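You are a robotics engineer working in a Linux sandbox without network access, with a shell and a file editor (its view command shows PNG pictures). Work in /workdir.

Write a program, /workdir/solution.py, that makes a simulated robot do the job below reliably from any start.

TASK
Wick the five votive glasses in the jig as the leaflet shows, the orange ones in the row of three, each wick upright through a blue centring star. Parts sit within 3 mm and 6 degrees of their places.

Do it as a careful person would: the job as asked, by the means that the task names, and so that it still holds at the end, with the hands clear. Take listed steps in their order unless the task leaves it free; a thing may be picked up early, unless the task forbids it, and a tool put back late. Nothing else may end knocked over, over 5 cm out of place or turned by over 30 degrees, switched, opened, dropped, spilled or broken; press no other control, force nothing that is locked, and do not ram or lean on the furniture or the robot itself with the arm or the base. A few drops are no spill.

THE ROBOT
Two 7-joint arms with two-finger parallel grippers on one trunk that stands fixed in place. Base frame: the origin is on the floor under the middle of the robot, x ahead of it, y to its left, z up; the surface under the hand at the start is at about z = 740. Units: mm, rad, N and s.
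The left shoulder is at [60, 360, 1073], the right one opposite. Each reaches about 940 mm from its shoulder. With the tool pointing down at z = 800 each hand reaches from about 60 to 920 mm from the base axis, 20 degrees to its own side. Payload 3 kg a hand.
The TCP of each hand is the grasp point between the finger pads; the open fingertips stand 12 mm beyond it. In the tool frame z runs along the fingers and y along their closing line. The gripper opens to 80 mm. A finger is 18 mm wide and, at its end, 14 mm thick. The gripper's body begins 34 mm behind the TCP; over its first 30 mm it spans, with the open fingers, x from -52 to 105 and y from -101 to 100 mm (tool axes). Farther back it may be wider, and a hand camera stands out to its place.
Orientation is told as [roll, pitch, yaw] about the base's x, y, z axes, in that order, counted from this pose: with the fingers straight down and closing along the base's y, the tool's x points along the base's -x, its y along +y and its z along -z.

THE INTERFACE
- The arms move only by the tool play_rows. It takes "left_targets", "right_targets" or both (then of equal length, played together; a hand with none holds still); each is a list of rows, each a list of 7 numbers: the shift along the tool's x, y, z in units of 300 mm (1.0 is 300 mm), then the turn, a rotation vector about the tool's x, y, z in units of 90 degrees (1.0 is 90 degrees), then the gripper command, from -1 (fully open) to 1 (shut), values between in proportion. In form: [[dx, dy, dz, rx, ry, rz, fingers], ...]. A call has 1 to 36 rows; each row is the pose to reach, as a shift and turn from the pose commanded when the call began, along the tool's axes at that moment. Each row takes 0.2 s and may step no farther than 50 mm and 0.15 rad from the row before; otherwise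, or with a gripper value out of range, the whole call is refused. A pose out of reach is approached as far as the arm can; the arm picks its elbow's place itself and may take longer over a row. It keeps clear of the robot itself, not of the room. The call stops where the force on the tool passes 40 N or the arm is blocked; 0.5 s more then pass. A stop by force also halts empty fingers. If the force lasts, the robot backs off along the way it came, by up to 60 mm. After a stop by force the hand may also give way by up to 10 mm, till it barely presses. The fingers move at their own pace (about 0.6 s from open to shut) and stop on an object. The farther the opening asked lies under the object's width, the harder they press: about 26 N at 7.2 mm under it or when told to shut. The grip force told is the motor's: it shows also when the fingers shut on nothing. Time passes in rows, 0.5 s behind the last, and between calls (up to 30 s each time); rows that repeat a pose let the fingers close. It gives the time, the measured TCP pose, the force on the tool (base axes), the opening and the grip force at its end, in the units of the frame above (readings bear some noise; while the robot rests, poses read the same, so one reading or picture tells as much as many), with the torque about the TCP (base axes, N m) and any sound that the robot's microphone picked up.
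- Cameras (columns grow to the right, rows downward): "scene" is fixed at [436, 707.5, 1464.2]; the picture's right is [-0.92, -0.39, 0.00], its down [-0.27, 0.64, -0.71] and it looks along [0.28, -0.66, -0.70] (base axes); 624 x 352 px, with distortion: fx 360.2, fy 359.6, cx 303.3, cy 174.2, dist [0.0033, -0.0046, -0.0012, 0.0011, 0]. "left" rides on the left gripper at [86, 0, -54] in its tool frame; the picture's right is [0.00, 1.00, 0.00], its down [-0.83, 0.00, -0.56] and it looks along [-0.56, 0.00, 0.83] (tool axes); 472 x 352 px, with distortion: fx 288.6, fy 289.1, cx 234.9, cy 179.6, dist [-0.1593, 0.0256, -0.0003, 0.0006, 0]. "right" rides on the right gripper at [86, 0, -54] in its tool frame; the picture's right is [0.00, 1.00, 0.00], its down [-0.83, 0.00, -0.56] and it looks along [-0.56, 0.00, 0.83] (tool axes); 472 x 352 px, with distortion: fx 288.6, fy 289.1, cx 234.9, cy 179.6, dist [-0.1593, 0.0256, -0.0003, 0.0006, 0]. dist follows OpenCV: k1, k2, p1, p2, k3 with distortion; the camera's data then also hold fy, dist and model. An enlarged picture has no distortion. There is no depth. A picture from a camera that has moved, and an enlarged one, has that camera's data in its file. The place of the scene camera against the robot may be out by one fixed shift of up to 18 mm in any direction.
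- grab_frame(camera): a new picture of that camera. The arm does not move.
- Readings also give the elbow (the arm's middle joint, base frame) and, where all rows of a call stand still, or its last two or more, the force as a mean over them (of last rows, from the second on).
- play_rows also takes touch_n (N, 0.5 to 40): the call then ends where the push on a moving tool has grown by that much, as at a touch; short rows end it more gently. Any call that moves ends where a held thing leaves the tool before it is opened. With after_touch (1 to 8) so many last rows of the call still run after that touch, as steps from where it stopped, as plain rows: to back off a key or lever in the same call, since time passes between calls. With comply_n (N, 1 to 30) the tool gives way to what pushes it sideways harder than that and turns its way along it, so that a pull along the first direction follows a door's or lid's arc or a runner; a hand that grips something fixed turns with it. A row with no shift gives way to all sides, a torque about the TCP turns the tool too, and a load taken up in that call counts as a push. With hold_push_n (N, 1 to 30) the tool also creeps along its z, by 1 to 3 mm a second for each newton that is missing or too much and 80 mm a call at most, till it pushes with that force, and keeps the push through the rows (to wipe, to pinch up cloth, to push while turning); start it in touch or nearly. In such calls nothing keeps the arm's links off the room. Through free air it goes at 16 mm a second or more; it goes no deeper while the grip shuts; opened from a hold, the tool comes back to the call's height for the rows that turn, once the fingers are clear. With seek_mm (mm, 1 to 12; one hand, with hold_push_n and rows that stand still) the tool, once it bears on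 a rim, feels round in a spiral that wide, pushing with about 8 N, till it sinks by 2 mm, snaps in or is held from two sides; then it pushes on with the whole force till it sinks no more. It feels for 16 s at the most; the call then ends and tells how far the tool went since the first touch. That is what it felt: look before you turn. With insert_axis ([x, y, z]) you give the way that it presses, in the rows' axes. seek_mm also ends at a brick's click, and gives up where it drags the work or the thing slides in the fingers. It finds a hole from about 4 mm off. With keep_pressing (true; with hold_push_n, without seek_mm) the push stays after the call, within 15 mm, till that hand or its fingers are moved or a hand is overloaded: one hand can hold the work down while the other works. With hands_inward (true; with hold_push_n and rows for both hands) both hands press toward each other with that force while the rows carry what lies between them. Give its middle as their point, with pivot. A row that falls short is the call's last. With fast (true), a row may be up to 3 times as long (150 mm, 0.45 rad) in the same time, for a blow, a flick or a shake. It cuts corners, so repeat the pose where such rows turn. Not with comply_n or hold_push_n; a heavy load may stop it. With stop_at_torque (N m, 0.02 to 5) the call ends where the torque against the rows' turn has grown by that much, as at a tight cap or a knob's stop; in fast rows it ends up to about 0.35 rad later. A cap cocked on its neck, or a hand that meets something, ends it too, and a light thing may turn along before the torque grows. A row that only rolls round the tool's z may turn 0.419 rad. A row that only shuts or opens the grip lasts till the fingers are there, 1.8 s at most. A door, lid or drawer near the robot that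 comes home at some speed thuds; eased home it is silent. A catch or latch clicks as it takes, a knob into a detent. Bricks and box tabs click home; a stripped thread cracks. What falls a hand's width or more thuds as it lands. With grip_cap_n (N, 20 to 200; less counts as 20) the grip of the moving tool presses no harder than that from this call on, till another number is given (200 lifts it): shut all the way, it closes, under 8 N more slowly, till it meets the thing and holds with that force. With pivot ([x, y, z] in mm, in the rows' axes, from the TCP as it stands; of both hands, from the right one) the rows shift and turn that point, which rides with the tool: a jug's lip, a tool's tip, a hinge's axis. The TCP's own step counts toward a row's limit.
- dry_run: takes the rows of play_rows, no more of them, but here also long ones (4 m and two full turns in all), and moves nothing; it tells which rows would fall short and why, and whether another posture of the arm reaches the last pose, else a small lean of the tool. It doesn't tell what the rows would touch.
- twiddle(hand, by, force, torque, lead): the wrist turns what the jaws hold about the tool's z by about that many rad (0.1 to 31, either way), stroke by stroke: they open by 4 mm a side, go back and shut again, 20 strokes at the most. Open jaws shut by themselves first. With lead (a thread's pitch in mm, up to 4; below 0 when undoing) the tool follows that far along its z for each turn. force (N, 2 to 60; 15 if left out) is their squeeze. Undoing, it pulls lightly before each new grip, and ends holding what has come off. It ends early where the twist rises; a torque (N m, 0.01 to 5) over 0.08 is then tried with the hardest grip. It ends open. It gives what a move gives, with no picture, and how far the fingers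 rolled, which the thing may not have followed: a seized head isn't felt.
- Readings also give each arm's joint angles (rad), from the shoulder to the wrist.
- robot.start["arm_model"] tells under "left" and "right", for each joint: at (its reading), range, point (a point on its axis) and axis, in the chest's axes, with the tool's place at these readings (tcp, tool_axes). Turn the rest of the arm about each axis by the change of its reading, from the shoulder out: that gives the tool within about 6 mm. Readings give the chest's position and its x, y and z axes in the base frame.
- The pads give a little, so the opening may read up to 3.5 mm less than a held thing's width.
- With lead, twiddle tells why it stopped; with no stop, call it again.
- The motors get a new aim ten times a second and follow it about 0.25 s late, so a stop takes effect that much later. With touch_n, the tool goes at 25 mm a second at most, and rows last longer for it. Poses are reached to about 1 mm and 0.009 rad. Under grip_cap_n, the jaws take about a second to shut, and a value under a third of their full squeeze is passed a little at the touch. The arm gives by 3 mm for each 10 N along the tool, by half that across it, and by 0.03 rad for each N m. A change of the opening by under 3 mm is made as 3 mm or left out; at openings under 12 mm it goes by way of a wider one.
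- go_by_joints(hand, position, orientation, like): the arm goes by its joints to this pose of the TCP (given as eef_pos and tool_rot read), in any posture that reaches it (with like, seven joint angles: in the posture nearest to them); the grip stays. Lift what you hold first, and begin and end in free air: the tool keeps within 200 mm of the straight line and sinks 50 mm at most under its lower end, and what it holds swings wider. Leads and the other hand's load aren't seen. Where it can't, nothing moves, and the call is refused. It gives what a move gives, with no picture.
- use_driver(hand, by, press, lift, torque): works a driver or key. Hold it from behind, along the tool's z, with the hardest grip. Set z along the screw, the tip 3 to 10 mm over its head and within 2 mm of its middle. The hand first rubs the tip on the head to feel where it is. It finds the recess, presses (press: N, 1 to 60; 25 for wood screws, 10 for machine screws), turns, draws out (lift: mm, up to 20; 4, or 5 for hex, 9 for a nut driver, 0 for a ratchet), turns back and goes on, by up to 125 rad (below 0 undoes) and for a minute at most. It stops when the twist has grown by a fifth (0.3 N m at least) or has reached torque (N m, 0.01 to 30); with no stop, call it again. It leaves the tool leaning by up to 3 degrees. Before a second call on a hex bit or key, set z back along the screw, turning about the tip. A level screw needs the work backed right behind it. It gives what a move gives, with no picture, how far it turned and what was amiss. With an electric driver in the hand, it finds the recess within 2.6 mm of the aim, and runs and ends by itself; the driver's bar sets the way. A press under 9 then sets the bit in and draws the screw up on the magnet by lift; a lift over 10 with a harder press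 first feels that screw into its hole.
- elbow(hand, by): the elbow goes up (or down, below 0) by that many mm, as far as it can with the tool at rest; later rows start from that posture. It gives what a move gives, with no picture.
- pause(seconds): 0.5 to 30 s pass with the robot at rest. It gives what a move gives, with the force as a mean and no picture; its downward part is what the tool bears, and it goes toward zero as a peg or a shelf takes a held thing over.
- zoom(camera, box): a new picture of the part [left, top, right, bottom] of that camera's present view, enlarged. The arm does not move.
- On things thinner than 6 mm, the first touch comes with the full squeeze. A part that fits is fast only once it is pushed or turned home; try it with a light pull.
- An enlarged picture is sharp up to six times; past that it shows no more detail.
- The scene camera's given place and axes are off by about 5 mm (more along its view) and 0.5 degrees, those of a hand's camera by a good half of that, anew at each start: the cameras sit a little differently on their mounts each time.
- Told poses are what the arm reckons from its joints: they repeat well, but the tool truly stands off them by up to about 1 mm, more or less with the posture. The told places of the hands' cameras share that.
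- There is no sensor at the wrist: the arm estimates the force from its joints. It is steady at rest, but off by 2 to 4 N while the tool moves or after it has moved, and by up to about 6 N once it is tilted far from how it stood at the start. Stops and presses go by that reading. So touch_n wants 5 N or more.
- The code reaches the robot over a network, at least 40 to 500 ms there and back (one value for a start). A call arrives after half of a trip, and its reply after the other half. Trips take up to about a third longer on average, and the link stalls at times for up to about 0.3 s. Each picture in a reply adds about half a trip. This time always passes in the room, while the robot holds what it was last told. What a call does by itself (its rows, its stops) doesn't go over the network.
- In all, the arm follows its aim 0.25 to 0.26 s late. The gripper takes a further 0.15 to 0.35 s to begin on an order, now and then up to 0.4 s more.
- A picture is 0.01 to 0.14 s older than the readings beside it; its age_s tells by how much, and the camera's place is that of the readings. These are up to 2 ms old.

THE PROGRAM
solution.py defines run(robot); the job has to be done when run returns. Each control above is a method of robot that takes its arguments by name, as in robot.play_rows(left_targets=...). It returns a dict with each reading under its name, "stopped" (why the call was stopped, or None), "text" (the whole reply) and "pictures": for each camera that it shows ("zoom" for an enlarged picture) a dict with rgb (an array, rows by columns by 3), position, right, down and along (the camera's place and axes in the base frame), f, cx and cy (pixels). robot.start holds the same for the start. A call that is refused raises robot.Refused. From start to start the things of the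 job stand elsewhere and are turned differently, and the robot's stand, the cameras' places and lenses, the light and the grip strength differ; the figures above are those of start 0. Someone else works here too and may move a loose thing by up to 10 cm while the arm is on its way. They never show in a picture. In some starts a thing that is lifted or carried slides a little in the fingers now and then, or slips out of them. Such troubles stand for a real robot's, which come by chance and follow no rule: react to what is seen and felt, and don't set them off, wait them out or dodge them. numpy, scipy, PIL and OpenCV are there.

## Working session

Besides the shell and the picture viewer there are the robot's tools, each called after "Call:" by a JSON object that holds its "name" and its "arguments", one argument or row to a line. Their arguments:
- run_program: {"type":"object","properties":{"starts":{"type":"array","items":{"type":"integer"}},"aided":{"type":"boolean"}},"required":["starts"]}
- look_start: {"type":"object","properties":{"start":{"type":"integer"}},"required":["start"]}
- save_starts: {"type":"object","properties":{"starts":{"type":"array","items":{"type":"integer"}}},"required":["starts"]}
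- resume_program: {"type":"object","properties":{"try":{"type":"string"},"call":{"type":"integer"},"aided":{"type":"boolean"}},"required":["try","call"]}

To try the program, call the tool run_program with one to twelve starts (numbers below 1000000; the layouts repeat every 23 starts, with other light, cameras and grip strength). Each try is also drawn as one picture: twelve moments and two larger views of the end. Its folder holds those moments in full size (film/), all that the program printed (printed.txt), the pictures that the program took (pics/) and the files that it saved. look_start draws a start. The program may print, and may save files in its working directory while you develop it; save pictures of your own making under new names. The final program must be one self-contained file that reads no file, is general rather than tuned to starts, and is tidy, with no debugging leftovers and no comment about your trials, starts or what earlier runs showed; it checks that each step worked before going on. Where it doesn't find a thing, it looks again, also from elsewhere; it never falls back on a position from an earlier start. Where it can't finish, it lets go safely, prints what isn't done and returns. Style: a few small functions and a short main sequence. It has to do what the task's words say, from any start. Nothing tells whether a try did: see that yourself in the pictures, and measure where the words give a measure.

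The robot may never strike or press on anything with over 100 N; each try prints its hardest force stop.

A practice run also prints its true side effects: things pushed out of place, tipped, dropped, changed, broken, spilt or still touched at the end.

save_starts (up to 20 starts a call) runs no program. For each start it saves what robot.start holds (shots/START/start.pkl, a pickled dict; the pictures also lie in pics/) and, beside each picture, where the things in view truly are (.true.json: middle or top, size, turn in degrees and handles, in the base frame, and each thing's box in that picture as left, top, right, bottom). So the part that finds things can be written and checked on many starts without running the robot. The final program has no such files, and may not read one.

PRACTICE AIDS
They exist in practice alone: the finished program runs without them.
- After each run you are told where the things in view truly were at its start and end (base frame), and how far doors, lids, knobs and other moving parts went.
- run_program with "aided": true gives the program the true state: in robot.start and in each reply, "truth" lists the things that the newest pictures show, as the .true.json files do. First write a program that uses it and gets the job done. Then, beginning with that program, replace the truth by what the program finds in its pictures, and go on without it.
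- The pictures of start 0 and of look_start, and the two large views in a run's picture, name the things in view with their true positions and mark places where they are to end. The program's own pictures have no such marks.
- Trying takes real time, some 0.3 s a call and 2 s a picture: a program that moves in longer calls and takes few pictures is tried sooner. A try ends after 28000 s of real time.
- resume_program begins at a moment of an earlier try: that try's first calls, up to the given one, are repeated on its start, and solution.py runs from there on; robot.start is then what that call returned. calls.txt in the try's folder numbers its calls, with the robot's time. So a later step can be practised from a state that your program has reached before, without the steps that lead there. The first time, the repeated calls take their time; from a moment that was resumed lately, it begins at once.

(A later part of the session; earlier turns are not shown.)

```bash
cd /workdir && cat src/d*.py src/e*.py
```

```text
# ---------------------------------------------------------------- finding things

CELL = 3.0
XS, YS = np.arange(280, 1100, CELL), np.arange(-640, 800, CELL)
GROUND = np.stack(np.meshgrid(XS, YS, [0.0], indexing="ij"), axis=-1)[:, :, 0]


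def toned(view, kind):
    """1 where the picture has the thing's colour, 0 elsewhere, NaN behind the fingers."""
    layer = view.layers[kind.colour]
    return ((layer > kind.tone[0]) & (layer < kind.tone[1])) + 0 * layer


def find_slabs(views, kind, count):
    """Poses of the jig or the boards, by sliding their shape over a plan view."""
    tone, _ = agreed(np.array([sample(toned(v, kind), v.project(GROUND + UP * (TABLE + kind.height))) for v in views]))
    tone = np.nan_to_num(2 * tone - 1)
    offsets = block(*[np.arange(-67, 68) * CELL] * 2, [0]).reshape(135, 135, 3)
    yaws, scores = np.radians(np.arange(0, 180, 3)), []
    for yaw in yaws:
        beyond = np.max((np.abs(offsets @ yawed(yaw)) - kind.pieces[0].max(axis=0))[..., :2], axis=-1)
        scores.append(cv2.filter2D(tone, -1, np.float32((beyond < 0) - 2.0 * ((beyond >= 0) & (beyond < 16)))))
    scores, slabs = np.array(scores), []
    for _ in range(count):
        k, i, j = np.unravel_index(np.argmax(scores), scores.shape)
        slabs.append(Pose(GROUND[i, j] + TABLE * UP, yawed(yaws[k])))
        scores[:, norm(GROUND - GROUND[i, j]) < 240] = -np.inf
    return slabs


def peaks(points, scores, least, apart):
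    """The best points, strongest first, no two of them closer than apart in plan."""
    keep = scores > least
    points, found = points[keep][np.argsort(-scores[keep])], []
    while len(points):
        found.append(points[0])
        points = points[norm((points - points[0])[:, :2]) > apart]
    return found


def guesses(kind, middle, axis=UP):
    """Poses to start a fit from, for a part seen round this point."""
    if kind is WICK:
        return [Pose(middle - length * way, turn(swing(UP, way))) for way in (axis, -axis) if way[2] > -0.5 for length in (41, 31, 51)]
    if kind is STAR:
        tilts, headings = grid([0, np.pi], np.radians(np.arange(0, 120, 20)))
    else:
        tilts, headings = (angles[7:] for angles in grid(np.radians([0, 35, 80]), np.radians(np.arange(0, 360, 45))))
    return [Pose(middle - R[:, 2] * kind.height / 2, R) for R in yawed(headings) @ turn(np.outer(tilts, [1, 0, 0]))]


def find_blobs(views, kind, points):
    """Guesses for each of those points that lie deep inside the thing's colour in the views."""
    covers = []
    for view in views:
        tone = toned(view, kind)
        blur = min(0.3 * kind.width * view.scale(view.camera.p * [1, 1, 0] + BOARD * UP), 20)
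        covers.append(sample(cv2.GaussianBlur(np.nan_to_num(tone), (0, 0), blur) + 0 * tone, view.project(points)))
    cover, seen = agreed(np.array(covers), 0.3)
    score = (cover + np.nansum(covers, axis=0) / np.maximum(seen, 1)) / 2
    return [guesses(kind, spot) for spot in peaks(points, score * (seen > 1), 0.3, 44)]


def find_stems(views, points, axes):
    """Guesses for each of those points through which a thin pale line runs along one of the axes in the views."""
    scores = []
    for axis in axes:
        strengths = []
        for view in views:
            pixels, local = np.moveaxis(np.indices(view.raw.shape[:2])[::-1], 0, -1), axis @ view.camera.R
            normals = unit(view.f * local[:2] - (pixels - view.centre) * local[2]) @ QUARTER_TURN
            lines = stem_gauge(view, view.camera.p * [1, 1, 0] + BOARD * UP)(pixels, normals)
            lines = cv2.GaussianBlur(np.minimum(lines, 0.15), (0, 0), 0.8)
            strengths.append(np.mean([sample(lines, view.project(points + step * axis)) for step in range(-28, 36, 7)], axis=0))
        strength, seen = agreed(np.array(strengths))
        scores.append(np.nan_to_num(strength) * (seen > 1))
    spots = peaks(np.c_[points, np.asarray(axes)[np.argmax(scores, axis=0)]], np.max(scores, axis=0), 0.015, 25)
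    return [guesses(WICK, spot[:3], spot[3:]) for spot in spots[:8]]


def recognise(views, kind, starts, freedom=ANYHOW):
    """The best fit from several starting poses, with a glass turned so that its mouth is where it shows."""
    fits = [fit(views, kind, start, (10, 6, 3, 1.5), freedom) for start in starts]
    pose, quality = fit(views, kind, max(fits, key=lambda f: f[1])[0], (2, 1, 1), freedom)
    if kind in GLASSES:
        turned = fit(views, kind, pose.nudged([0, 0, 60, np.pi, 0, 0]), (1,), freedom)[0]
        pose = max(pose, turned, key=lambda p: mouth_evidence(views, p))
    return pose if kind is STAR else pose.levelled(), quality


def find_parts(views, kind, ground):
    """All that looks like a part of this kind over these points of the ground, as (part, quality), the clearest first."""
    if kind is WICK:
        groups = find_stems(views, ground + 41 * UP, [UP]) + find_stems(views, ground + 6 * UP, circle(1, 0, 24)[:12])[:3]
    else:
        heights = kind.height / 2 + np.arange(-11, 50 if kind is STAR else 12, 7)
        groups = find_blobs(views, kind, np.concatenate([ground + height * UP for height in heights]))
    fits = [recognise(showing(views, starts[0].p), kind, starts) for starts in groups]
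    return [(Part(kind, pose), quality) for pose, quality in sorted(fits, key=lambda entry: -entry[1])]


def showing(views, point):
    return [view for view in views if np.isfinite(sample(view.raw, view.project(point[None]))).all()] or views


def sits(kind, pose, place):
    """Whether a part in this pose counts as sitting at the place."""
    offset, spin = pose.p - place.p, np.arctan2(*(place.R.T @ pose.R)[1::-1, 0])
    aside, above = (3.5, 4.5) if kind in GLASSES else (2, 2.5)
    aligned = kind is not STAR or abs(np.degrees(wrap(spin, THIRDS[1]))) < 4.5
    return aligned and norm(offset[:2]) < aside and abs(offset[2]) < above and pose.tilt < 4


def find_at(views, kind, place):
    """The part that stands at its place in the jig, or askew close to it; None if there is none."""
    freedom, least, least_askew = {WICK: (2, 0.38, 0.72), STAR: (6, 0.6, 0.6)}.get(kind, (3, 0.3, 0.5))
    pose, quality = fit(views, kind, place, (5, 3, 1.5, 1, 1), ANYHOW[:freedom])
    if quality > least:
        return Part(kind, pose, views[0].hand, sits(kind, pose, place))
    ways = circle(1, 0, 12)
    starts = [place.shifted(11 * way) for way in ways[::2]] if kind is WICK else guesses(kind, place.p + (kind.height / 2 + 8) * UP)[:6]
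    starts += [Pose(place.p + 4 * UP - 0.12 * kind.height * way, turn(0.006 * kind.height * np.cross(UP, way)) @ place.R) for way in ways]
    pose, quality = recognise(views, kind, starts)
    return Part(kind, pose, views[0].hand, sits(kind, pose, place)) if quality > least_askew else None


# ---------------------------------------------------------------- one arm

SHUT, EMPTY, RELEASE = 0.0, 0.75, 12.0
REST = {"left": (440.0, 530.0, 1100.0), "right": (620.0, -320.0, 1110.0)}


class Hand:
    """One arm with its gripper and camera."""

    def __init__(self, robot, side):
        self.robot, self.side, self.lens = robot, side, robot.start["pictures"][side]
        model = robot.start["arm_model"][side]
        self.shoulder = np.add(robot.start["chest position"], model["point"][0])
        self.roll_sense = np.sign(np.dot(model["axis"][6], model["tool_axes"][2]))
        self.roll_range = model["range"][6]
        self.sign = np.sign(self.shoulder[1])
        self.crossing = abs(REST["left" if side == "right" else "right"][1]) - 230      # how far it may go past the middle
        self.note(robot.start)
        lens_axes = Rotation.from_matrix(np.c_[self.lens["right"], self.lens["down"], self.lens["along"]])
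        self.told_mount = self.mount = self.pose.inverse() @ Pose(np.array(self.lens["position"]), lens_axes.as_matrix())
        self.opening = 80.0     # as last ordered
        self.grey = 0.0         # the camera's colour cast
        self.wall = 525.0 if side == "right" else 770.0     # how far out the wall or the shelf stands on this side
        self.jig = None         # where this hand sees the jig
        self.load = None        # the part that it holds, posed in the tool's frame
        self.source = None      # where that part was taken from
        self.failures = []      # grasps that came to nothing

    def note(self, reply):
        axes = Rotation.from_euler("xyz", reply[self.side + "_tool_rot"]).as_matrix() @ POINTING_DOWN
        self.pose, self.width = Pose(np.array(reply[self.side + "_eef_pos"], float), axes), reply[self.side + "_width"]
        self.joints = list(reply[self.side + "_joint angles"])

    def posture(self, poses):
        """With the elbow up: the span from shoulder to wrist, how far out the elbow stands, and the wrist's twist, bend and roll."""
        upper, fore, z = 326.6, 392.7, poses.axis
        flange = poses.p - 207 * z - self.shoulder
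        forearm = flange
        for _ in range(7):
            outward = unit(forearm - dot(forearm, z)[..., None] * z)
            wrist = flange - 88 * outward
            span, level = norm(wrist), unit(wrist * [1, 1, 0])
            dip = np.arccos(np.clip((span ** 2 + fore ** 2 - upper ** 2) / (2 * span * fore), -1, 1))
            slope = (np.arcsin(wrist[..., 2] / span) - dip - 0.212)[..., None]
            forearm = np.cos(slope) * level + np.sin(slope) * UP
        twist = np.arccos(np.clip(dot(np.cross(outward, z), np.cross(UP, level)), -1, 1))
        roll = self.roll_sense * np.arctan2(dot(poses.R[..., 1], outward), -dot(poses.R[..., 0], outward))
        ahead = dot(wrist, level) - fore * np.cos(slope[..., 0] + 0.212)
        elbow = abs(self.shoulder[1]) + np.maximum(self.sign * ahead * level[..., 1], 82.5 - ahead)
        return span, elbow, twist, np.arctan2(dot(forearm, outward), dot(forearm, z)), wrap(roll - np.mean(self.roll_range))

    def strain(self, poses):
        """How awkward the poses are for the arm; infinite where they are out of reach."""
        span, elbow, twist, bend, roll = self.posture(poses)
        outward = self.sign * poses.p[..., 1]
        outmost = np.maximum(outward + 250 * np.maximum(-self.sign * poses.axis[..., 1] - 0.2, 0), elbow)
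        spares = np.array([(outward + self.crossing) / 30, (self.wall - outmost - 133) / 30, (705 - span) / 70, (span - 280) / 60,
                           (1.95 - twist) / 1.0, (bend - 0.25) / 0.3, (2.8 - bend) / 0.4,
                           (np.ptp(self.roll_range) / 2 - np.abs(roll) - 0.25) / 0.7])
        return np.where(spares.min(axis=0) > 0, 2 * np.sum(np.maximum(1 - spares, 0) ** 2, axis=0) + 0.03 * roll ** 2, np.inf)

    def path(self, start, goal, shares):
        """Poses on the way to the goal, turning so that the wrist neither runs out of roll nor straightens."""
        def cost(way):
            poses = blend(start, goal, np.linspace(0, 1, 25), *way)
            return np.abs(np.diff(self.posture(poses)[-1])).sum() + np.minimum(self.strain(poses), 30).mean() + 2 * way[1]

        bows = (0, 0.25, 0.5, 0.75) if norm(goal.axis - start.axis) > 0.3 else (0,)
        return blend(start, goal, shares, *min(itertools.product((False, True), bows), key=cost))

    def play(self, path, **options):
        """Move through the poses, and tell why the arm stopped short, if it did."""
        local = self.pose.inverse() @ path
        rows = np.c_[local.p / 300, Rotation.from_matrix(local.R).as_rotvec() / (np.pi / 2),
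                     np.full(len(local.p), 1 - self.opening / 40)]
        reply = self.robot.play_rows(**{self.side + "_targets": rows.tolist()}, **options)
        self.note(reply)
        if self.load and (self.width < EMPTY or "left the tool" in str(reply["stopped"])):
            lost, self.load = self.load, None
            raise Trouble(f"the {lost.kind.name} has slipped out of the fingers")
        return reply["stopped"]

    def glide(self, goal, step=40.0, **options):
        """Move in a straight line, starting and ending gently. Gives None, or why the arm stopped short."""
        turns = self.path(self.pose, goal, np.linspace(0, 1, 25)).R
        angle = 24 * Rotation.from_matrix(np.swapaxes(turns[:-1], 1, 2) @ turns[1:]).magnitude().max()
        count = int(max(norm(goal.p - self.pose.p) / step, angle / 0.12)) + 3
        pace = np.minimum(np.minimum(np.arange(count) + 1, count - np.arange(count)), 2.5)
        path = self.path(self.pose, goal, np.cumsum(pace) / pace.sum())
        for rows in np.array_split(np.arange(count), count // (36 if options else 13) + 1):
            stopped = self.play(path[rows], **options)
            if stopped:
                return stopped
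            if abs(self.joints[2]) > 0.3 and not options:
                self.square_elbow()

    def square_elbow(self):
        """The elbow wanders sideways as the hand rolls, and a wall is near: bring it back over the arm."""
        like = [self.joints[0] + self.joints[2], self.joints[1], 0.0, *self.joints[3:]]
        angles = Rotation.from_matrix(self.pose.R @ POINTING_DOWN).as_euler("xyz")
        with contextlib.suppress(self.robot.Refused):
            self.note(self.robot.go_by_joints(hand=self.side, position=self.pose.p.tolist(), orientation=angles.tolist(), like=like))

    def move(self, goal, step=40.0, **options):
        """Glide to the goal and make sure of having arrived."""
        stopped = self.glide(goal, step, **options)
        if not stopped and norm(goal.p - self.pose.p) > 2.5:
            stopped = self.glide(goal, step, **options)
        if stopped or norm(goal.p - self.pose.p) > 5:
            raise Trouble(f"the {self.side} hand stopped short: {stopped or 'out of reach'}")

    def wiggle(self, radius):
        """Press down and go round a small circle, so that the held thing finds its way into a hole."""
        shifts = np.r_[circle(radius, 0, 10), np.zeros((3, 3))]
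        self.play(self.pose[None][[0] * len(shifts)].shifted(shifts), hold_push_n=12, insert_axis=(-UP @ self.pose.R).tolist())

    def grip(self, opening):
        self.opening = opening
        self.play(self.pose[None][[0] * 3])

    def release(self):
        self.load = None
        self.grip(self.width + RELEASE)

    def picture(self, point=None, radius=None):
        """The camera's whole view, or an enlarged one of what lies within radius of a point."""
        size = np.array(self.lens["rgb"].shape[1::-1])
        half = centre = size / 2
        if point is not None:
            x, y, depth = (self.pose @ self.told_mount).inverse().carry(point[None])[0]
            ray = np.array([x, y]) / depth
            bent = ray * np.polyval([self.lens["dist"][1], self.lens["dist"][0], 1], ray @ ray)
            half = half * np.clip(radius * self.lens["f"] / depth / half[1], 1 / 6, 1)
            centre = np.clip(bent * self.lens["f"] + [self.lens["cx"], self.lens["cy"]], half, size - half)
        box = np.round(np.r_[centre - half, centre + half]).astype(int).tolist()
        return View(self, self.robot.zoom(camera=self.side, box=box)["pictures"]["zoom"])
```

```bash
cd /workdir && cat src/f*.py src/g*.py
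```

```text
# ---------------------------------------------------------------- planning

APPROACH = 45.0
SPINS = np.radians(np.arange(0, 360, 15))
HAND_BODY = np.r_[block([-25, -8, 8, 25], np.linspace(-100, 100, 13), [-34]),
                  block([-32, 32], np.linspace(-100, 100, 9), [-65, -100]),
                  block([-52], [-35, -12, 12, 35], [-40, -60, -80]),
                  block([50, 72, 91], [-14, 0, 14], [-45]), block([109], [-14, 0, 14], [-69]),
                  np.concatenate([circle(50, z, 10) for z in (-130, -180, -230, -280)])]
FINGER_POINTS = np.r_[block([-9, 0, 9], [0, 7, 14], [12]), block([-10, 10], [0, 18], [-5]), block([-12, 12], [25], [-23])]


def cells(points):
    return (points[..., :2] - [XS[0], YS[0]]) / CELL


def stamp(heights, points):
    """Raise the height map under a convex thing to the thing's top."""
    cover = np.zeros(heights.shape, np.uint8)
    cv2.fillConvexPoly(cover, cv2.convexHull(np.round(cells(points)[:, ::-1]).astype(np.int32)), 1)
    heights[cover > 0] = np.maximum(heights[cover > 0], points[:, 2].max())


class Relief:
    """A height map of everything that a hand has to keep clear of."""

    def __init__(self, ground, parts=()):
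        heights = ground.copy()
        for part in parts:
            for piece in [cylinder(6, 0, 82), WICK.pieces[0]] if part.kind is WICK else part.kind.pieces:
                stamp(heights, part.pose.carry(piece))
        self.widened = {margin: cv2.dilate(heights, cv2.getStructuringElement(cv2.MORPH_ELLIPSE, (2 * margin + 1,) * 2))
                        for margin in (0, 1, 3, 7)}

    def height(self, points, margin=0):
        """The height under the points, with everything widened by so many cells."""
        index = np.clip(np.round(cells(points)).astype(int), 0, [len(XS) - 1, len(YS) - 1])
        return self.widened[margin][index[..., 0], index[..., 1]]

    def clearance(self, points, margin):
        return np.min(points[..., 2] - self.height(points, margin), axis=-1)

    def crowding(self, tools, opening):
        """The cost of having the hand at these poses; infinite where it would touch something."""
        points = tools.carry(hand_points(opening))
        tight, loose = self.clearance(points, 1), self.clearance(points, 3)
        return np.where(tight > 1, 0.3 * np.clip(6 - loose, 0, 8), np.inf)


def hand_points(opening):
    finger = FINGER_POINTS + [0, opening / 2, 0]
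    return np.r_[HAND_BODY, finger, finger * [1, -1, 1]]


def effort(hand, tools, relief, opening):
    """The cost of working at these tool poses: reach, lean and nearness to other things."""
    cost = hand.strain(tools) + ((180 - tools.tilt) / 25) ** 2 + (tools.R[..., 2, 1] / 0.25) ** 2
    possible = np.isfinite(cost)
    cost[possible] += relief.crowding(tools[possible], opening)
    return cost


def backed_off(tools, distance):
    return tools.shifted(-distance * tools.axis)


class Grip:
    """A way of holding a part: tool poses in its frame, by style (rows) and by spin about its axis (columns)."""

    def __init__(self, width, slack, styles, costs=0.0, spins=SPINS):
        self.width, self.opening, self.costs = width, width + slack, np.reshape(costs, (-1, 1))
        self.poses = Pose(np.zeros((len(spins), 3)), yawed(spins)) @ styles[:, None]


def waist_grip(kind, slack):
    """The fingers close across the part's axis."""
    steepest, shallowest = {STAR: (40, 3), WICK: (90, 12)}.get(kind, (140, 6))
    pitch, height, back = grid(np.radians(np.arange(-steepest, steepest + 1, 10)), kind.grips, np.arange(0, shallowest + 1, 3))
    styles = backed_off(Pose(np.outer(height, UP), hand_axes(0 * pitch, pitch)), back[:, None])
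    fits_in = styles.inverse().carry(np.concatenate(kind.pieces))[..., 2].min(axis=1) > -31
    bite = (12 - back) * np.abs(np.sin(pitch)) + 9 * np.abs(np.cos(pitch))
    costs = 0.2 * back + (kind is WICK) * (0.02 * (kind.height - height) + np.maximum(7 - bite, 0) ** 2)
    return Grip(kind.width, slack, styles[fits_in], costs[fits_in])


def end_grip(glass):
    """The fingers close on a glass's foot and rim."""
    axes = hand_axes(0.0, np.pi / 2) @ yawed([np.pi / 2, -np.pi / 2])
    return Grip(glass.height, 14, Pose(np.array([[-21, 0, glass.height / 2]] * 2), axes))


def arm_grip():
    """The fingers close on one arm of a star from underneath, and leave its hub free for the other hand."""
    pitch, side, back = grid(np.radians(np.arange(-20, 71, 10)), [np.pi / 2, -np.pi / 2], [6, 9, 12])
    styles = backed_off(Pose(np.array([0, 21, 8.5]), turn(np.outer(pitch, [1, 0, 0])) @ yawed(side)), back[:, None])
    leaves_room = styles.carry(HAND_BODY)[..., 2].max(axis=1) < 40
    return Grip(8, 12, styles[leaves_room], ((pitch / 0.35) ** 2 + (back / 6) ** 2)[leaves_room], THIRDS)


def best_grasp(hand, part, grip, goals, relief):
    """The cheapest grasp with which the hand can take the part and put it at one of the goals; None if there is none."""
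    tools = part.pose @ grip.poses
    costs = grip.costs + effort(hand, tools, relief, grip.opening) + 0.2 * hand.strain(tools.shifted(100 * UP))
    costs += 0.3 * effort(hand, backed_off(tools, APPROACH), relief, grip.opening)
    for failure in hand.failures:
        costs += 5 * (norm(tools.p - failure.p) < 15) * (np.sum(tools.R * failure.R, axis=(-2, -1)) > 2.8)
    if part.kind is not STAR:
        costs[costs > costs.min(axis=1, keepdims=True)] = np.inf
    best = (np.inf, None)
    for index in zip(*np.unravel_index(np.argsort(costs, axis=None), costs.shape)):
        if costs[index] >= best[0]:
            break
        cost = costs[index] + np.min(effort(hand, goals @ grip.poses[index], relief, grip.width + RELEASE), initial=np.inf)
        best = min(best, (cost, grip.poses[index]), key=lambda b: b[0])
    return best[1]


def viewpoints(hand, point, distance, count, relief):
    """Tool poses from which the camera sees the point from well-separated directions."""
    yaw, pitch, aside = grid(SPINS, [-0.3, -0.1, 0.1, 0.3, 0.5], [0, 0.3])
    axes = hand_axes(yaw, pitch)
    lens = hand.mount.p + (hand.mount.axis + aside[:, None] * hand.mount.R[:, 1]) * distance
    tools = Pose(point - (axes @ lens[..., None])[..., 0], axes)
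    sight = unit((tools @ hand.mount).p - point)
    hidden = relief.clearance(point + sight[:, None] * np.arange(60, distance, 10)[:, None], 3) < 8
    costs = hand.strain(tools) + 3 * hidden + 3 * aside + 2 * pitch ** 2 + 10 * (sight[:, 2] - 0.85) ** 2
    costs[relief.clearance(tools.carry(hand_points(80)), 7) < 20] = np.inf
    roll, chosen = hand.posture(tools)[-1], []
    for _ in range(count):
        near = sum(np.maximum(0.7 - norm(sight - sight[k]), 0) ** 2 for k in chosen)
        far = np.abs(roll - (roll[chosen[-1]] if chosen else hand.posture(hand.pose)[-1]))
        chosen.append(np.argmin(costs + 25 * near + 0.15 * far))
    if not np.isfinite(costs[chosen]).all():
        raise Trouble(f"the {hand.side} hand cannot look there")
    return [tools[k] for k in sorted(chosen, key=lambda k: abs(roll[k] - roll[chosen[0]]))]


# ---------------------------------------------------------------- knowing the table

SURVEY = {"left": [(620, 50, 1120, -0.35), (560, 250, 1120, -0.35), (690, 250, 1100, -0.35), (690, 480, 1100, -0.35),
                   (560, 500, 1120, -0.35)],
          "right": [(560, -250, 1100, -0.35), (690, -250, 1080, -0.35), (720, -300, 990, 0.1), (720, -130, 990, 0.1),
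                    (620, -30, 1100, -0.35)]}
CONVINCING = 0.5


class Bench:
    """The two hands, and what they know of the table: its relief, the loose parts and what stands in each pocket."""

    def __init__(self, robot):
        self.left, self.right = self.hands = [Hand(robot, side) for side in ("left", "right")]
        self.ground = np.full(GROUND.shape[:2], TABLE + 150)
        self.far_edge = None
        self.unsure = True      # whether the table has to be looked over again
        self.mishaps = (Trouble, robot.Refused, ValueError)
        self.loose = []
        self.stacks = [[None] * 3 for _ in POCKETS]

    def other(self, hand):
        return self.right if hand is self.left else self.left

    def parts(self):
        return [part for part in sum(self.stacks, self.loose) if part]

    def relief(self, without=None):
        return Relief(self.ground, [part for part in self.parts() if part is not without])

    def lacking(self):
        return [f"{kind.name} in pocket {slot + 1}" for slot, stack in enumerate(self.stacks)
                for kind, part in zip(STACKS[slot], stack) if not (part and part.seated)]

    def forget(self, part):
        self.loose = [other for other in self.loose if other is not part]
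        self.stacks = [[None if other is part else other for other in stack] for stack in self.stacks]

    def cruise(self, hand, goal):
        """The height at which the hand and its load pass over everything on the way to the goal."""
        way = hand.path(hand.pose, goal, np.linspace(0, 1, 60))
        points = way.carry(hand_points(hand.opening))
        if hand.load:
            load = (way @ hand.load.pose).carry(np.concatenate(hand.load.kind.pieces))
            points = np.concatenate([points, load - hand.load.kind.sag * UP], axis=1)
        lack = 12 - self.relief().clearance(points, 7)
        return np.max(way.p[:, 2] + lack, where=lack > 0, initial=TABLE)

    def rise(self, hand):
        """Go straight up until the hand is clear."""
        hand.move(hand.pose.shifted(max(self.cruise(hand, hand.pose) - hand.pose.p[2], 1) * UP))

    def travel(self, hand, goal):
        """Up, across and down to the goal."""
        cruise = self.cruise(hand, goal)
        for pose in (hand.pose, goal):
            if cruise > pose.p[2]:
                hand.move(pose.shifted((cruise - pose.p[2]) * UP))
        hand.move(goal)

    def park(self, hand):
        if norm(hand.pose.p - REST[hand.side]) > 10:
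            self.travel(hand, Pose(np.array(REST[hand.side]), hand_axes(0.0)))

    def visit(self, hand, poses):
        """Take the open hand to each of the poses in turn, with the other one out of the way."""
        self.park(self.other(hand))
        hand.opening = 80
        for pose in poses:
            self.travel(hand, pose)
            yield

    def look(self, hand, point, radius, count, distance=230):
        """Enlarged views of a place from several sides."""
        poses = viewpoints(hand, point, distance, count, self.relief())
        return [hand.picture(point, radius) for _ in self.visit(hand, poses)]

    def survey(self):
        """Look over the whole table with both hands, and find the jig, the boards and all loose parts."""
        views = []
        for hand in self.hands:
            poses = [Pose(np.array(place[:3], float), hand_axes(0.0, place[3])) for place in SURVEY[hand.side]]
            own = [hand.picture() for _ in self.visit(hand, poses)]
            hand.grey = table_colour(own)
            views += own
        jig = find_slabs(views, JIG, 1)[0]
        for hand in self.hands[::-1]:
            own = [view for view in views if view.hand is hand]
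            if not hand.jig or fit(own, JIG, hand.jig, (2,), NOT_AT_ALL)[1] < 0.55:
                self.calibrate(hand, jig, own)
        boards = [fit(views, TRAY, board, (10, 5, 2), ON_THE_LEVEL)[0] for board in find_slabs(views, TRAY, 2)]
        self.map_ground(sorted(boards, key=lambda board: board.p[1]))
        self.loose = []
        for kind in (*GLASSES, WICK, STAR):
            self.search(kind, views)
        self.unsure = False

    def calibrate(self, hand, jig, views):
        """Fit the jig's place and the camera's mount together, from views all round the jig."""
        views, found = views + self.look(hand, jig.p + 30 * UP, 175, 4, 330), []
        for half_turn in (0, np.pi):
            hand.mount = hand.told_mount
            pose, _ = fit(views, JIG, jig.nudged(np.r_[np.zeros(5), half_turn]), (12, 6), ON_THE_LEVEL)
            found.append((*fit(views, JIG, pose, (8, 5, 3, 2, 1.5, 1.5), ON_THE_LEVEL, calibrate=True), hand.mount))
        pose, quality, mount = max(found, key=lambda entry: entry[1])
        hand.jig, hand.mount = (pose, mount) if quality > CONVINCING else (None, hand.told_mount)
        if not hand.jig:
            raise Trouble("the jig was not recognised")

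    def map_ground(self, boards):
        """The table with the jig and the boards, the leaflet and the tub behind them, and the cloth on their right, and the walls."""
        self.far_edge, self.left.wall, self.right.wall = boards[0].p[0] + 140, boards[0].p[1] + 995, 350 - boards[0].p[1]
        behind, y = GROUND[..., 0] - self.far_edge, GROUND[..., 1]
        leaflet = np.maximum(behind - np.where(y > boards[0].p[1] - 25, 26, 80), 0) / 0.56
        tub = 95 * ((behind > 25) & (y > boards[1].p[1] - 55))
        cloth = 50 * ((abs(behind + 130) < 95) & (y < boards[0].p[1] - 126))
        self.ground = TABLE + np.max([leaflet, tub, cloth], axis=0)
        for kind, pose in ((TRAY, boards[0]), (TRAY, boards[1]), (JIG, self.left.jig)):
            stamp(self.ground, pose.carry(kind.pieces[0]))

    def collect(self, views, kind, centre, radius):
        """Add the parts of a kind that the views show round a centre to the loose ones. Gives the doubtful places."""
        ground = GROUND[(norm(GROUND - centre * [1, 1, 0]) < radius) & (GROUND[..., 0] < self.far_edge + 10)]
        doubtful = []
        for part, quality in find_parts(views, kind, ground + np.outer(Relief(self.ground).height(ground), UP)):
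            if not any(part.overlaps(other) for other in self.parts()):
                (self.loose if quality > (0.6 if kind is WICK else 0.4) else doubtful).append(part)
        return [part.middle for part in doubtful]

    def search(self, kind, views):
        """Find the parts of a kind in the views. While any is missing, look closer: at doubtful places, then everywhere."""
        patches = block(np.arange(self.far_edge - 70, 380, -160), np.arange(-320, 560, 160), [BOARD])
        patches = sorted(patches, key=lambda patch: norm(patch - self.left.jig.p))
        for place in self.collect(views, kind, self.left.jig.p, 650)[:3] + patches:
            if sum(part.kind is kind for part in self.parts()) < sum(kind in stack for stack in STACKS):
                with contextlib.suppress(Trouble):
                    self.collect(self.look(self.left if place[1] > 0 else self.right, place, 120, 3, 260), kind, place, 125)

    def locate(self, hand, part):
        """Measure a loose part's pose from close by."""
        kind, around = part.kind, np.arange(-24, 25, 3)
        views = self.look(hand, part.middle, 45 if kind is STAR else 62, 3)
        points = part.middle + block(around, around, [-8, 0, 8])
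        groups = find_stems(views, points, [part.pose.axis]) if kind is WICK else find_blobs(views, kind, points)
        pose, quality = recognise(views, kind, sum(groups[:1], [part.pose]))
        if quality < CONVINCING:
            raise Trouble(f"the {kind.name} is not where it was seen")
        part.pose, part.seen_by = pose, hand

    def inspect(self, hand, slot, count):
        """See what stands in a pocket, up to the given layer. Gives the place of each layer."""
        pocket = hand.jig.carry(POCKETS)[slot] * [1, 1, 0]
        views = self.look(hand, pocket + UP * (775, 805, 810)[count - 1], 66, 2)
        jig, quality = fit(views, JIG, hand.jig, (8, 4, 2, 1), ON_THE_LEVEL[:2])
        if quality > CONVINCING and norm(jig.p - hand.jig.p) > 4:
            self.left.jig = self.right.jig = None
            raise Trouble("the jig has moved")
        axis, places = jig.carry(POCKETS)[slot] * [1, 1, 0], []
        for layer, kind in enumerate(STACKS[slot][:count]):
            places.append(Pose(axis + kind.seat * UP, jig.R))
            self.stacks[slot][layer] = part = find_at(views, kind, places[-1])
            if part:
                self.loose = [other for other in self.loose if not part.overlaps(other)]
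                axis = part.pose.p * [1, 1, 0] if layer == 0 else axis
        return places


def table_colour(views):
    """The colour cast of a camera, from the bare grey strip of table in front of the boards."""
    strip = block(np.arange(370, 440, 10), np.arange(-400, 600, 10), [TABLE])
    colours = np.concatenate([sample(view.raw, view.project(strip)) for view in views])
    return np.nanmedian(colours - colours[:, 1:2], axis=0)
```

```bash
cd /workdir && cat src/h*.py; cat dev/wrap.py dev/x_slip.py dev/mk.sh dev/sd dev/rg
```

```text
# ---------------------------------------------------------------- handling parts

TOUCH = 9.0


def spun(pose, kind):
    """All the poses in which a part counts as standing at this one."""
    spins = THIRDS if kind is STAR else SPINS
    return pose @ Pose(np.zeros((len(spins), 3)), yawed(spins))


def free_spots(relief, count):
    """Clear, level places: on the front of the table, which both hands reach, or failing that anywhere."""
    heights, spots = relief.widened[0], block(np.arange(440, 780, 20), np.arange(-300, 500, 20), [0])
    room = ndimage.distance_transform_edt((ndimage.morphological_gradient(heights, 3) == 0) & (heights <= BOARD)) * CELL
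    room, spots[:, 2] = room[tuple(np.round(cells(spots)).astype(int).T)], relief.height(spots)
    handy = (room > 45) & (abs(spots[:, 0] - 500) < 50) & (abs(spots[:, 1] - 90) < 160)
    scores = np.minimum(room, 130) + 100 - 0.1 * norm(spots - [520, 40, TABLE])
    return np.reshape(peaks(spots, scores * (handy if handy.any() else room > 45), 0, 70)[:count], (-1, 3))


def standing(relief):
    """Poses in which a part can be stood aside."""
    spots = free_spots(relief, 6)
    return Pose(np.repeat(spots, len(SPINS), axis=0), np.tile(yawed(SPINS), (len(spots), 1, 1)))


def lying(relief):
    """Poses in which a glass can be laid aside, with its mouth to the left or right, where it is easy to take."""
    spots = free_spots(relief, 2)
    spot, heading, spin = grid(np.arange(len(spots)), np.radians([-30, 0, 30, 150, 180, 210]), SPINS)
    axes = yawed(heading) @ turn([np.pi / 2, 0, 0]) @ yawed(spin)
    return Pose(spots[spot] + 25 * UP - 30 * axes[..., 2], axes)


def held_out(hand):
    """Poses in which a hand can hold a star out to the other one."""
    axes = turn([np.radians(75 if hand.side == "left" else -75), 0, 0]) @ yawed(SPINS)
    return Pose(np.tile([520.0, 50.0, 1000.0], (len(SPINS), 1)), axes)


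@dataclass
class Move:
    """How a hand is to take a part, and the poses to which it may bring it."""
    hand: Hand
    grip: Grip
    grasp: Pose
    goals: Pose = None


def plan(bench, part, placer, place, relief=None):
    """The best next move for a part: to its place, or else aside, upright if that can be done; None if no hand can take it."""
    kind, relief, hands = part.kind, relief or bench.relief(without=part), (placer, bench.other(placer))
    choices = [(placer, spun(place, kind))] if place and part.pose.tilt < 35 else []
    choices += [(hand, standing(relief)) for hand in hands]
    choices += [(hand, lying(relief)) for hand in hands if kind in GLASSES]
    grips = [waist_grip(kind, 20), waist_grip(kind, 10)] + ([end_grip(kind)] if kind in GLASSES else [])
    ways = list(itertools.product(grips, choices)) + [(arm_grip(), (hand, held_out(hand))) for hand in hands if kind is STAR]
    for grip, (hand, goals) in ways:
        grasp = best_grasp(hand, part, grip, goals, relief)
        if grasp:
            return Move(hand, grip, grasp, goals)


def pick(bench, part, move):
    hand, kind, tool = move.hand, part.kind, part.pose @ move.grasp
    hand.opening = move.grip.opening
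    bench.travel(hand, backed_off(tool, APPROACH))
    if fit([hand.picture(part.middle, 62)], kind, part.pose, (3, 1.5), ANYHOW[:2])[1] < 0.3:
        raise Trouble(f"the {kind.name} has been moved")
    hand.glide(tool, touch_n=TOUCH)
    if norm(hand.pose.p - tool.p) > 4:
        raise Trouble(f"something is in the way of the {kind.name}")
    hand.grip(SHUT)
    if not max(move.grip.width - 5.5, EMPTY) < hand.width < move.grip.width + 2.5:
        raise Trouble(f"the fingers missed the {kind.name}")
    bench.forget(part)
    hand.load, hand.source = Part(kind, move.grasp.inverse()), part.pose


def handiest(bench, hand, goals):
    """The goal that suits the way in which the hand holds its load, and the tool's pose for it."""
    tools = goals @ hand.load.pose.inverse()
    costs = effort(hand, tools, bench.relief(), hand.width + RELEASE)
    if not np.isfinite(costs).any():
        raise Trouble(f"there is no room for the {hand.load.kind.name}")
    return goals[np.argmin(costs)], tools[np.argmin(costs)]


def put(bench, hand, goals):
    """Carry the held part to the handiest of the goals, lower it until it bears, and let go."""
    part, (goal, tool) = hand.load, handiest(bench, hand, goals)
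    hover = 12 + part.kind.sag - bench.relief().clearance(goal.carry(np.concatenate(part.kind.pieces)), 1)
    bench.travel(hand, tool.shifted(hover * UP))
    hand.glide(tool.shifted(-UP), 4, touch_n=TOUCH)
    into_pocket = part.kind in GLASSES and goal.p[2] > TABLE + 10 and goal.tilt < 5
    for radius in (1, 2, 3):
        if into_pocket and hand.pose.p[2] > tool.p[2] + 3:
            hand.wiggle(radius)
    if hand.pose.p[2] > tool.p[2] + part.kind.sag + 2:
        raise Trouble(f"the {part.kind.name} did not go down all the way")
    hand.release()
    bench.loose.append(Part(part.kind, goal))
    bench.rise(hand)


def hand_over(bench, giver, goals):
    """Hold a star out by its arm; the other hand takes it by the hub, closing the same way, and stands it aside."""
    taker, (star, tool) = bench.other(giver), handiest(bench, giver, goals)
    bench.travel(giver, tool)
    grip = Grip(STAR.width, 20, Pose(np.outer(STAR.grips, UP), POINTING_DOWN[None]))
    tools = star @ grip.poses[0]
    parallel = np.abs(tools.R[..., 1] @ tool.R[:, 1]) > 0.99
    pick(bench, Part(STAR, star), Move(taker, grip, grip.poses[0, np.argmin(np.where(parallel, taker.strain(tools), np.inf))]))
    giver.release()
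    giver.move(giver.pose.shifted(-APPROACH * star.axis), touch_n=TOUCH)
    bench.park(giver)
    put(bench, taker, standing(bench.relief()))


def shift(bench, part, placer, place=None):
    """Move a part one step: to its place if that can be done at once, else aside. False if no hand can take it."""
    move = plan(bench, part, placer, place)
    for _ in bench.hands:
        if move and move.hand is not part.seen_by:
            bench.locate(move.hand, part)
            move = plan(bench, part, placer, place)
    if move:
        bench.park(bench.other(move.hand))
        move.hand.failures.append(part.pose @ move.grasp)
        pick(bench, part, move)
        (put if move.grip.width >= part.kind.width else hand_over)(bench, move.hand, move.goals)
        move.hand.failures.pop()
    return bool(move)


def fetch(bench, parts, placer, place):
    """Move one of the parts toward the place. While no hand can take any, clear away what hems in the first of them."""
    def gap(pile):
        return min((norm((other.middle - parts[0].middle)[:2]) for other in pile), default=np.inf)

    piles = [[other for other in pile[::-1] if other and other not in parts] for pile in bench.stacks + [[part] for part in bench.loose]]
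    piles = sorted((pile for pile in piles if gap(pile) < 150), key=gap)
    while not any(shift(bench, part, placer, place) for part in parts):
        if not (piles and plan(bench, parts[0], placer, None, Relief(bench.ground))):
            raise Trouble(f"no hand can take the {parts[0].kind.name}")
        place = None
        all(shift(bench, other, other.seen_by or placer) for other in piles.pop(0))


def let_go(bench):
    """Set down what is still held: aside, or where it came from, or at the least right below. Take the open hands clear."""
    for hand in sorted(bench.hands, key=lambda hand: bool(hand.load)):
        for goals in (standing(bench.relief()), hand.source[None]) if hand.load else ():
            with contextlib.suppress(*bench.mishaps):
                if hand.load:
                    put(bench, hand, goals)
        with contextlib.suppress(*bench.mishaps):
            if hand.load:
                hand.glide(hand.pose.shifted((TABLE - hand.pose.p[2]) * UP), 4, touch_n=TOUCH)
        with contextlib.suppress(*bench.mishaps):
            if hand.opening == SHUT:
                hand.release()
            bench.park(hand)


# ---------------------------------------------------------------- the job

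def placer_for(bench, kind, slot):
    """The hand that serves a pocket: the one on the part's side of the table, unless the pocket is too far for it."""
    hand = bench.left if kind in GLASSES else bench.right
    point = hand.jig.carry(POCKETS)[slot] * [1, 1, 0] + (kind.seat + kind.grips[0]) * UP
    axes = hand_axes(*grid(SPINS, np.radians([-20, -10, 0, 10, 20])))
    return hand if hand.strain(Pose(point + 0 * axes[..., 0], axes)).min() < 1.5 else bench.other(hand)


def advance(bench, slot, count):
    """Inspect a pocket and make one move toward having its first layers right. True if they already are."""
    kinds = STACKS[slot]
    hand = placer_for(bench, kinds[count - 1], slot)
    places = bench.inspect(hand, slot, count)
    stack = bench.stacks[slot]
    layer = next((layer for layer in range(count) if not (stack[layer] and stack[layer].seated)), None)
    if layer is None:
        return True
    kind, place = kinds[layer], places[layer]
    in_the_way = [part for part in stack[layer:] + bench.loose if part and norm((part.middle - place.p)[:2]) < 40]
    parts = sorted(in_the_way, key=lambda part: part.middle[2])[-1:]
    parts = parts or sorted((part for part in bench.loose if part.kind is kind), key=lambda part: part.pose.tilt + 0.1 * part.pose.p[0])
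    if not parts:
        raise Trouble(f"no {kind.name} was found")
    fetch(bench, parts, hand, place if parts[0].kind is kind and len(in_the_way) < 2 else None)
    return False


def stand_up(bench):
    """Make one move toward having all glasses stand, before the jig fills and hems them in. True if no more can be done."""
    return not any(shift(bench, part, bench.left) for part in bench.loose if part.kind in GLASSES and part.pose.tilt > 35)


def persist(bench, step, *arguments):
    """Repeat a step until it reports success, recovering from mishaps. False if it never does."""
    for _ in range(12):
        try:
            if bench.unsure:
                let_go(bench)
                bench.survey()
            if step(bench, *arguments):
                return True
        except bench.mishaps as trouble:
            print(trouble)
            bench.unsure = True
    return False


def run(robot):
    bench = Bench(robot)
    persist(bench, stand_up)
    for layers in (1, 2, 3, 3):     # glasses, wicks, stars, and a last check of everything
        if not all(persist(bench, advance, slot, layers) for slot in range(len(POCKETS))):
            break
    let_go(bench)
    print(f"Not done: {', '.join(bench.lacking())}" if bench.lacking() else "All five glasses are wicked.")


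# ==== development wrapper
import pickle as _pk, time as _time, traceback as _tb
np.set_printoptions(precision=2, suppress=True, linewidth=220)
_CMD = {}; _ERR = []; _LOG = None; _VIEWS = []; _EV = []; _TRUTH = []; _N = [0]; _T = [0]
def _log(*a):
    _LOG.write(f'[{_N[0]} {_T[0]:.0f}s] ' + ' '.join(str(x) for x in a) + '\n'); _LOG.flush()
def _ps(p):
    return f'{np.round(p.p,1)} ax{np.round(p.axis,3)*100} yaw{np.degrees(np.arctan2(p.R[1,0],p.R[0,0])):.1f}'
_AM = {'left': {'point': [[60.0, 360.0, 0.0], [60.0, 360.0, 0.0], [48.5, 364.6, 315.8], [120.7, 324.8, 319.0], [450.0, 143.7, 204.9], [450.0, 143.7, 204.9], [527.1, 101.4, 97.8]], 'axis': [[0.0, 0.0, -1.0], [0.3753, 0.9269, 0.0], [0.0363, -0.0147, -0.9992], [0.4831, 0.8755, 0.0047], [-0.7668, 0.4205, 0.485], [0.4809, 0.8768, 0.0], [0.0008, -0.0005, 1.0]], 'tool_axes': [[-1.0, 0.0, 0.0008], [0.0, 1.0, 0.0005], [-0.0008, 0.0005, -1.0]], 'range': [[-2.86234, 2.86234], [-1.72788, 1.72788], [-2.86234, 2.86234], [0.10472, 3.03687], [-2.86234, 2.86234], [-0.57596, 3.12414], [-3.64774, 2.07694]]}, 'right': {'point': [[60.0, -360.0, 0.0], [60.0, -360.0, 0.0], [-9.1, -361.3, 308.4], [71.1, -353.8, 326.3], [432.7, -323.9, 175.9], [432.7, -323.9, 175.9], [520.4, -317.1, 68.9]], 'axis': [[0.0, 0.0, 1.0], [-0.0185, 0.9998, 0.0], [-0.2185, -0.004, 0.9758], [-0.0889, 0.9959, -0.0158], [0.8202, 0.0642, -0.5684], [-0.0779, 0.997, 0.0002], [0.0001, 0.0002, -1.0]], 'tool_axes': [[-1.0, 0.0008, -0.0001], [0.0008, 1.0, 0.0002], [0.0001, 0.0002, -1.0]], 'range': [[-2.86234, 2.86234], [-1.72788, 1.72788], [-2.86234, 2.86234], [0.10472, 3.03687], [-2.86234, 2.86234], [-0.57596, 3.12414], [-3.64774, 2.07694]]}}
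class _Spy:
    def __init__(s, r):
        s.r = r; s.start = r.start; s.Refused = r.Refused
        if 'arm_model' not in r.start or 'right' not in r.start.get('pictures', {}):
            a, b = r.grab_frame(camera='left'), r.grab_frame(camera='right')
            s.start = {**r.pause(seconds=0.5), 'arm_model': _AM, 'pictures': {**a['pictures'], **b['pictures']}}
            s.start.setdefault('chest position', [0, 0, 1073.1])
    def __getattr__(s, n):
        def f(**k):
            o = getattr(s.r, n)(**k); _N[0] += 1; _T[0] = o.get('t', _T[0])
            if n == 'zoom': _TRUTH.append(o.get('truth'))
            else:
                side = k.get('hand') or ('left' if 'left_targets' in k else 'right')
                opt = {a: b for a, b in k.items() if 'targets' not in a}
                if side + '_eef_pos' in o:
                    now = Pose(np.array(o[side + '_eef_pos']), Rotation.from_euler('xyz', o[side + '_tool_rot']).as_matrix() @ POINTING_DOWN)
                    if n == 'play_rows' and not o['stopped'] and side in _CMD:
                        row = np.array(k[side + '_targets'][-1]); _CMD[side] = _CMD[side].nudged(np.r_[row[:3] * 300, row[3:6] * np.pi / 2])
                    elif n == 'go_by_joints': _CMD[side] = Pose(np.array(k['position']), Rotation.from_euler('xyz', k['orientation']).as_matrix() @ POINTING_DOWN); opt = ''
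                    else: _CMD[side] = now
                    _ERR.append((side, n, *(now.p - _CMD[side].p), o[side + '_elbow'][1]))
                    _log('   .', n[:4], side[0], len(k.get(side + '_targets', [])), o[side + '_eef_pos'], np.degrees(o[side + '_tool_rot']).round(0), 'w', o[side + '_width'], 'F', o[side + '_ft_force'], 'q', np.round(o[side + '_joint angles'], 1), opt or '', ('STOP ' + str(o['stopped'])) if o['stopped'] else '')
                ex = [l for l in o['text'].split('\n') if not any(l.startswith(x) for x in ('t:', 'left_', 'right_', 'right joints', 'left joints', 'chest', 'truth')) and l.strip()]
                if any(w in o['text'].lower() for w in ('sound', 'heard', 'thud', 'click', 'short')) or False: _log('   text:', ex)
            return o
        return f
_vi = View.__init__
def _vinit(self, hand, picture):
    _vi(self, hand, picture); self.id = len(_VIEWS)
    _VIEWS.append(dict(side=hand.side, p=hand.pose.p, R=hand.pose.R, width=hand.width, f=picture['f'], cx=picture['cx'], cy=picture['cy'], png=cv2.imencode('.png', picture['rgb'])[1], call=_N[0], truth=_TRUTH[-1] if _TRUTH else None))
View.__init__ = _vinit
_depth = [0]
def _hook(name):
    f = globals()[name]
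    def g(views, kind, start, *a, **k):
        _depth[0] += 1
        try: o = f(views, kind, start, *a, **k)
        finally: _depth[0] -= 1
        if not _depth[0]:
            first = start[0] if isinstance(start, list) else start
            _EV.append(dict(fn=name, views=[v.id for v in views], kind=kind.name, p0=first.p, R0=first.R, p=o[0].p, R=o[0].R, q=o[1], call=_N[0]))
            _log(f'  {name}#{len(_EV)-1}', kind.name, 'v', [v.id for v in views], _ps(o[0]), 'd', np.round(o[0].p - first.p, 1), f'q{o[1]:.2f}', _vs(kind, o[0]) if name == 'recognise' and o[1] > 0.4 else '')
        return o
    globals()[name] = g
_hook('fit'); _hook('recognise')
def _trace(name, show):
    f = globals()[name]
    def g(*a, **k):
        _log(name.upper(), show(*a, **k))
        try: return f(*a, **k)
        except Trouble as e: _log('!! TROUBLE in', name, e); raise
    globals()[name] = g
_trace('advance', lambda b, s, c, *a: f'slot {s} count {c}')
_trace('pick', lambda b, p, m: f'{m.hand.side} {p.kind.name} {m.grip.width:.0f}/{m.grip.opening:.0f} {_ps(p.pose)} tool {_ps(p.pose @ m.grasp)} theta {180-m.grasp.tilt:.0f}')
_trace('put', lambda b, h, g, *a: f'{h.side} {len(g.p)} goals {_ps(g[0])}')
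_trace('hand_over', lambda b, h, g: h.side)
_sv = Bench.survey; _NREC = [0]
def _survey(self):
    _NREC[0] += 1; _log('SURVEY')
    if _NREC[0] > _MAXREC: raise RuntimeError('too many recoveries')
    _sv(self); _log('LOOSE', *[f'{p.kind.name[0]}{p.middle.round().astype(int)}/{p.pose.tilt:.0f}' for p in self.loose])
Bench.survey = _survey
_MAXREC = 7
_co = Bench.collect
def _collect(self, views, kind, centre, radius):
    if radius < 200: _log('SEARCH', kind.name, centre.round())
    return _co(self, views, kind, centre, radius)
Bench.collect = _collect
def _vs(kind, pose):
    mid = pose.carry(np.array([[0, 5.4 * (kind is STAR), kind.height / 2]]))
    if kind is STAR: mid = np.array([pose.carry(np.array([[0, 5.4, 10.5]]) @ R.T)[0] for R in yawed(THIRDS)])
    c = [(norm(m - t['centre']), m - t['centre'], t) for t in (_TRUTH[-1] or []) for m in mid if kind.name.split()[-1] in t['name'] and (kind is not WICK or 'star' not in t['name']) and 'jig' not in t['name']]
    if not c: return ''
    _, d, t = min(c, key=lambda x: x[0])
    return f"err {np.round(d,1)} tilt {pose.tilt:.1f}/{t['tilt']}" + (f" spin {np.degrees(wrap(np.arctan2(pose.R[1,0],pose.R[0,0])-np.radians(t['yaw']),THIRDS[1])):.1f}" if kind is STAR else '')
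_bi = Bench.__init__; _B = []
def _binit(self, robot): _bi(self, robot); _B.append(self)
Bench.__init__ = _binit
_run = run
def run(robot):
    global _LOG
    _LOG = open('log.txt', 'w'); t0 = _time.process_time()
    try: _run(_Spy(robot))
    except Exception: _log('CRASH', _tb.format_exc()); print('CRASH', _tb.format_exc()[-120:])
    _log('END cpu', round(_time.process_time() - t0), 'min elbow', min(e[-1] for e in _ERR))
    _pk.dump(dict(err=_ERR, views=_VIEWS, ev=_EV, hands={h.side: dict(grey=h.grey, mp=h.mount.p, mR=h.mount.R, tp=h.told_mount.p, tR=h.told_mount.R, jig=h.jig and (h.jig.p, h.jig.R)) for h in _B[0].hands}), open('data.pkl', 'wb'))
_SAID = []
def print(*a):
    _log('PRINT', *a)
    if 'CRASH' in str(a[0]): return
    _SAID.append(str(a[0]))
    if len(_SAID) > 2 and len(set(_SAID[-3:])) == 1 and 'slipped' not in _SAID[-1]: raise RuntimeError('same trouble thrice')

_MAXREC = 22
_ARM = [None]; _RNG = []
_put0 = put
def put(bench, hand, goals):
    if not _RNG: _RNG.append(np.random.default_rng(int(abs(bench.left.lens['f'] * 1000 + bench.left.lens['cx'] * 77))))
    p = {WICK: .35, STAR: .4}.get(hand.load.kind, .15)
    _ARM[0] = int(_RNG[0].integers(3, 15)) if _RNG[0].random() < p and _NREC[0] < 10 else None
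    try: return _put0(bench, hand, goals)
    finally: _ARM[0] = None
_play0 = Hand.play
def _play(self, path, **options):
    if _ARM[0] is not None and self.load and not options and self.opening == SHUT:
        if _ARM[0] >= len(path.p): _ARM[0] -= len(path.p)
        else:
            k, _ARM[0] = _ARM[0], None
            local = self.pose.inverse() @ path[np.minimum(np.arange(k + 2), len(path.p) - 1)]
            rows = np.c_[local.p / 300, Rotation.from_matrix(local.R).as_rotvec() / (np.pi / 2), np.where(np.arange(k + 2) < k, 1, 1 - (self.width + 14) / 40)]
            self.note(self.robot.play_rows(**{self.side + "_targets": rows.tolist()}))
            _log('PRINT DROP', self.load.kind.name, self.pose.p.round())
            return _play0(self, self.pose[None][[0] * 3])
    return _play0(self, path, **options)
Hand.play = _play
#!/bin/sh
cd /workdir; cat src/*.py > solution.py; [ "$1" = final ] || cat dev/wrap.py $1 >> solution.py; python3 -m py_compile solution.py && wc -l solution.py
#!/bin/sh
# drops, troubles and loose lists of a run
grep -h 'PRINT\|CRASH\|END\|LOOSE\|Error\|HAND_OVER\|STOP.*N ' /workdir/runs/$1/log.txt | grep -v "slipped out\|changed by as" | sed -e 's/ q \[[^]]*\]//' -e 's/  */ /g' -e 's/\[ /[/g' -e 's/\. / /g' -e 's/\.\]/]/g' -e 's/ [0-9]*s\]/]/' -e 's/PRINT //' | awk '{ if ($2=="LOOSE") {o=$1" L n="; n=split($0,a,/ [ogws]\[/); o=o (n-1); s=$0; while (match(s,/[ogws]\[[^]]*\]\/[0-9]+/)) {t=substr(s,RSTART,RLENGTH); s=substr(s,RSTART+RLENGTH); split(t,b,"/"); if (b[2]>12) o=o" "t}; print o} else print }' | uniq -f1 | head -${3:-40} | cut -c1-${2:-170}
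#!/bin/sh
# rg run from to [width]: log lines by call number
awk -v a=$2 -v b=$3 '{n=substr($1,2)+0} n>=a && n<=b' /workdir/runs/$1/log.txt | grep -v "${5:-recognise\|fit#}" | sed -e 's/  */ /g' -e 's/\[ /[/g' -e 's/\. / /g' -e 's/\.\]/]/g' -e 's/ F \[[^]]*\]//' | cut -c1-${4:-200}
```

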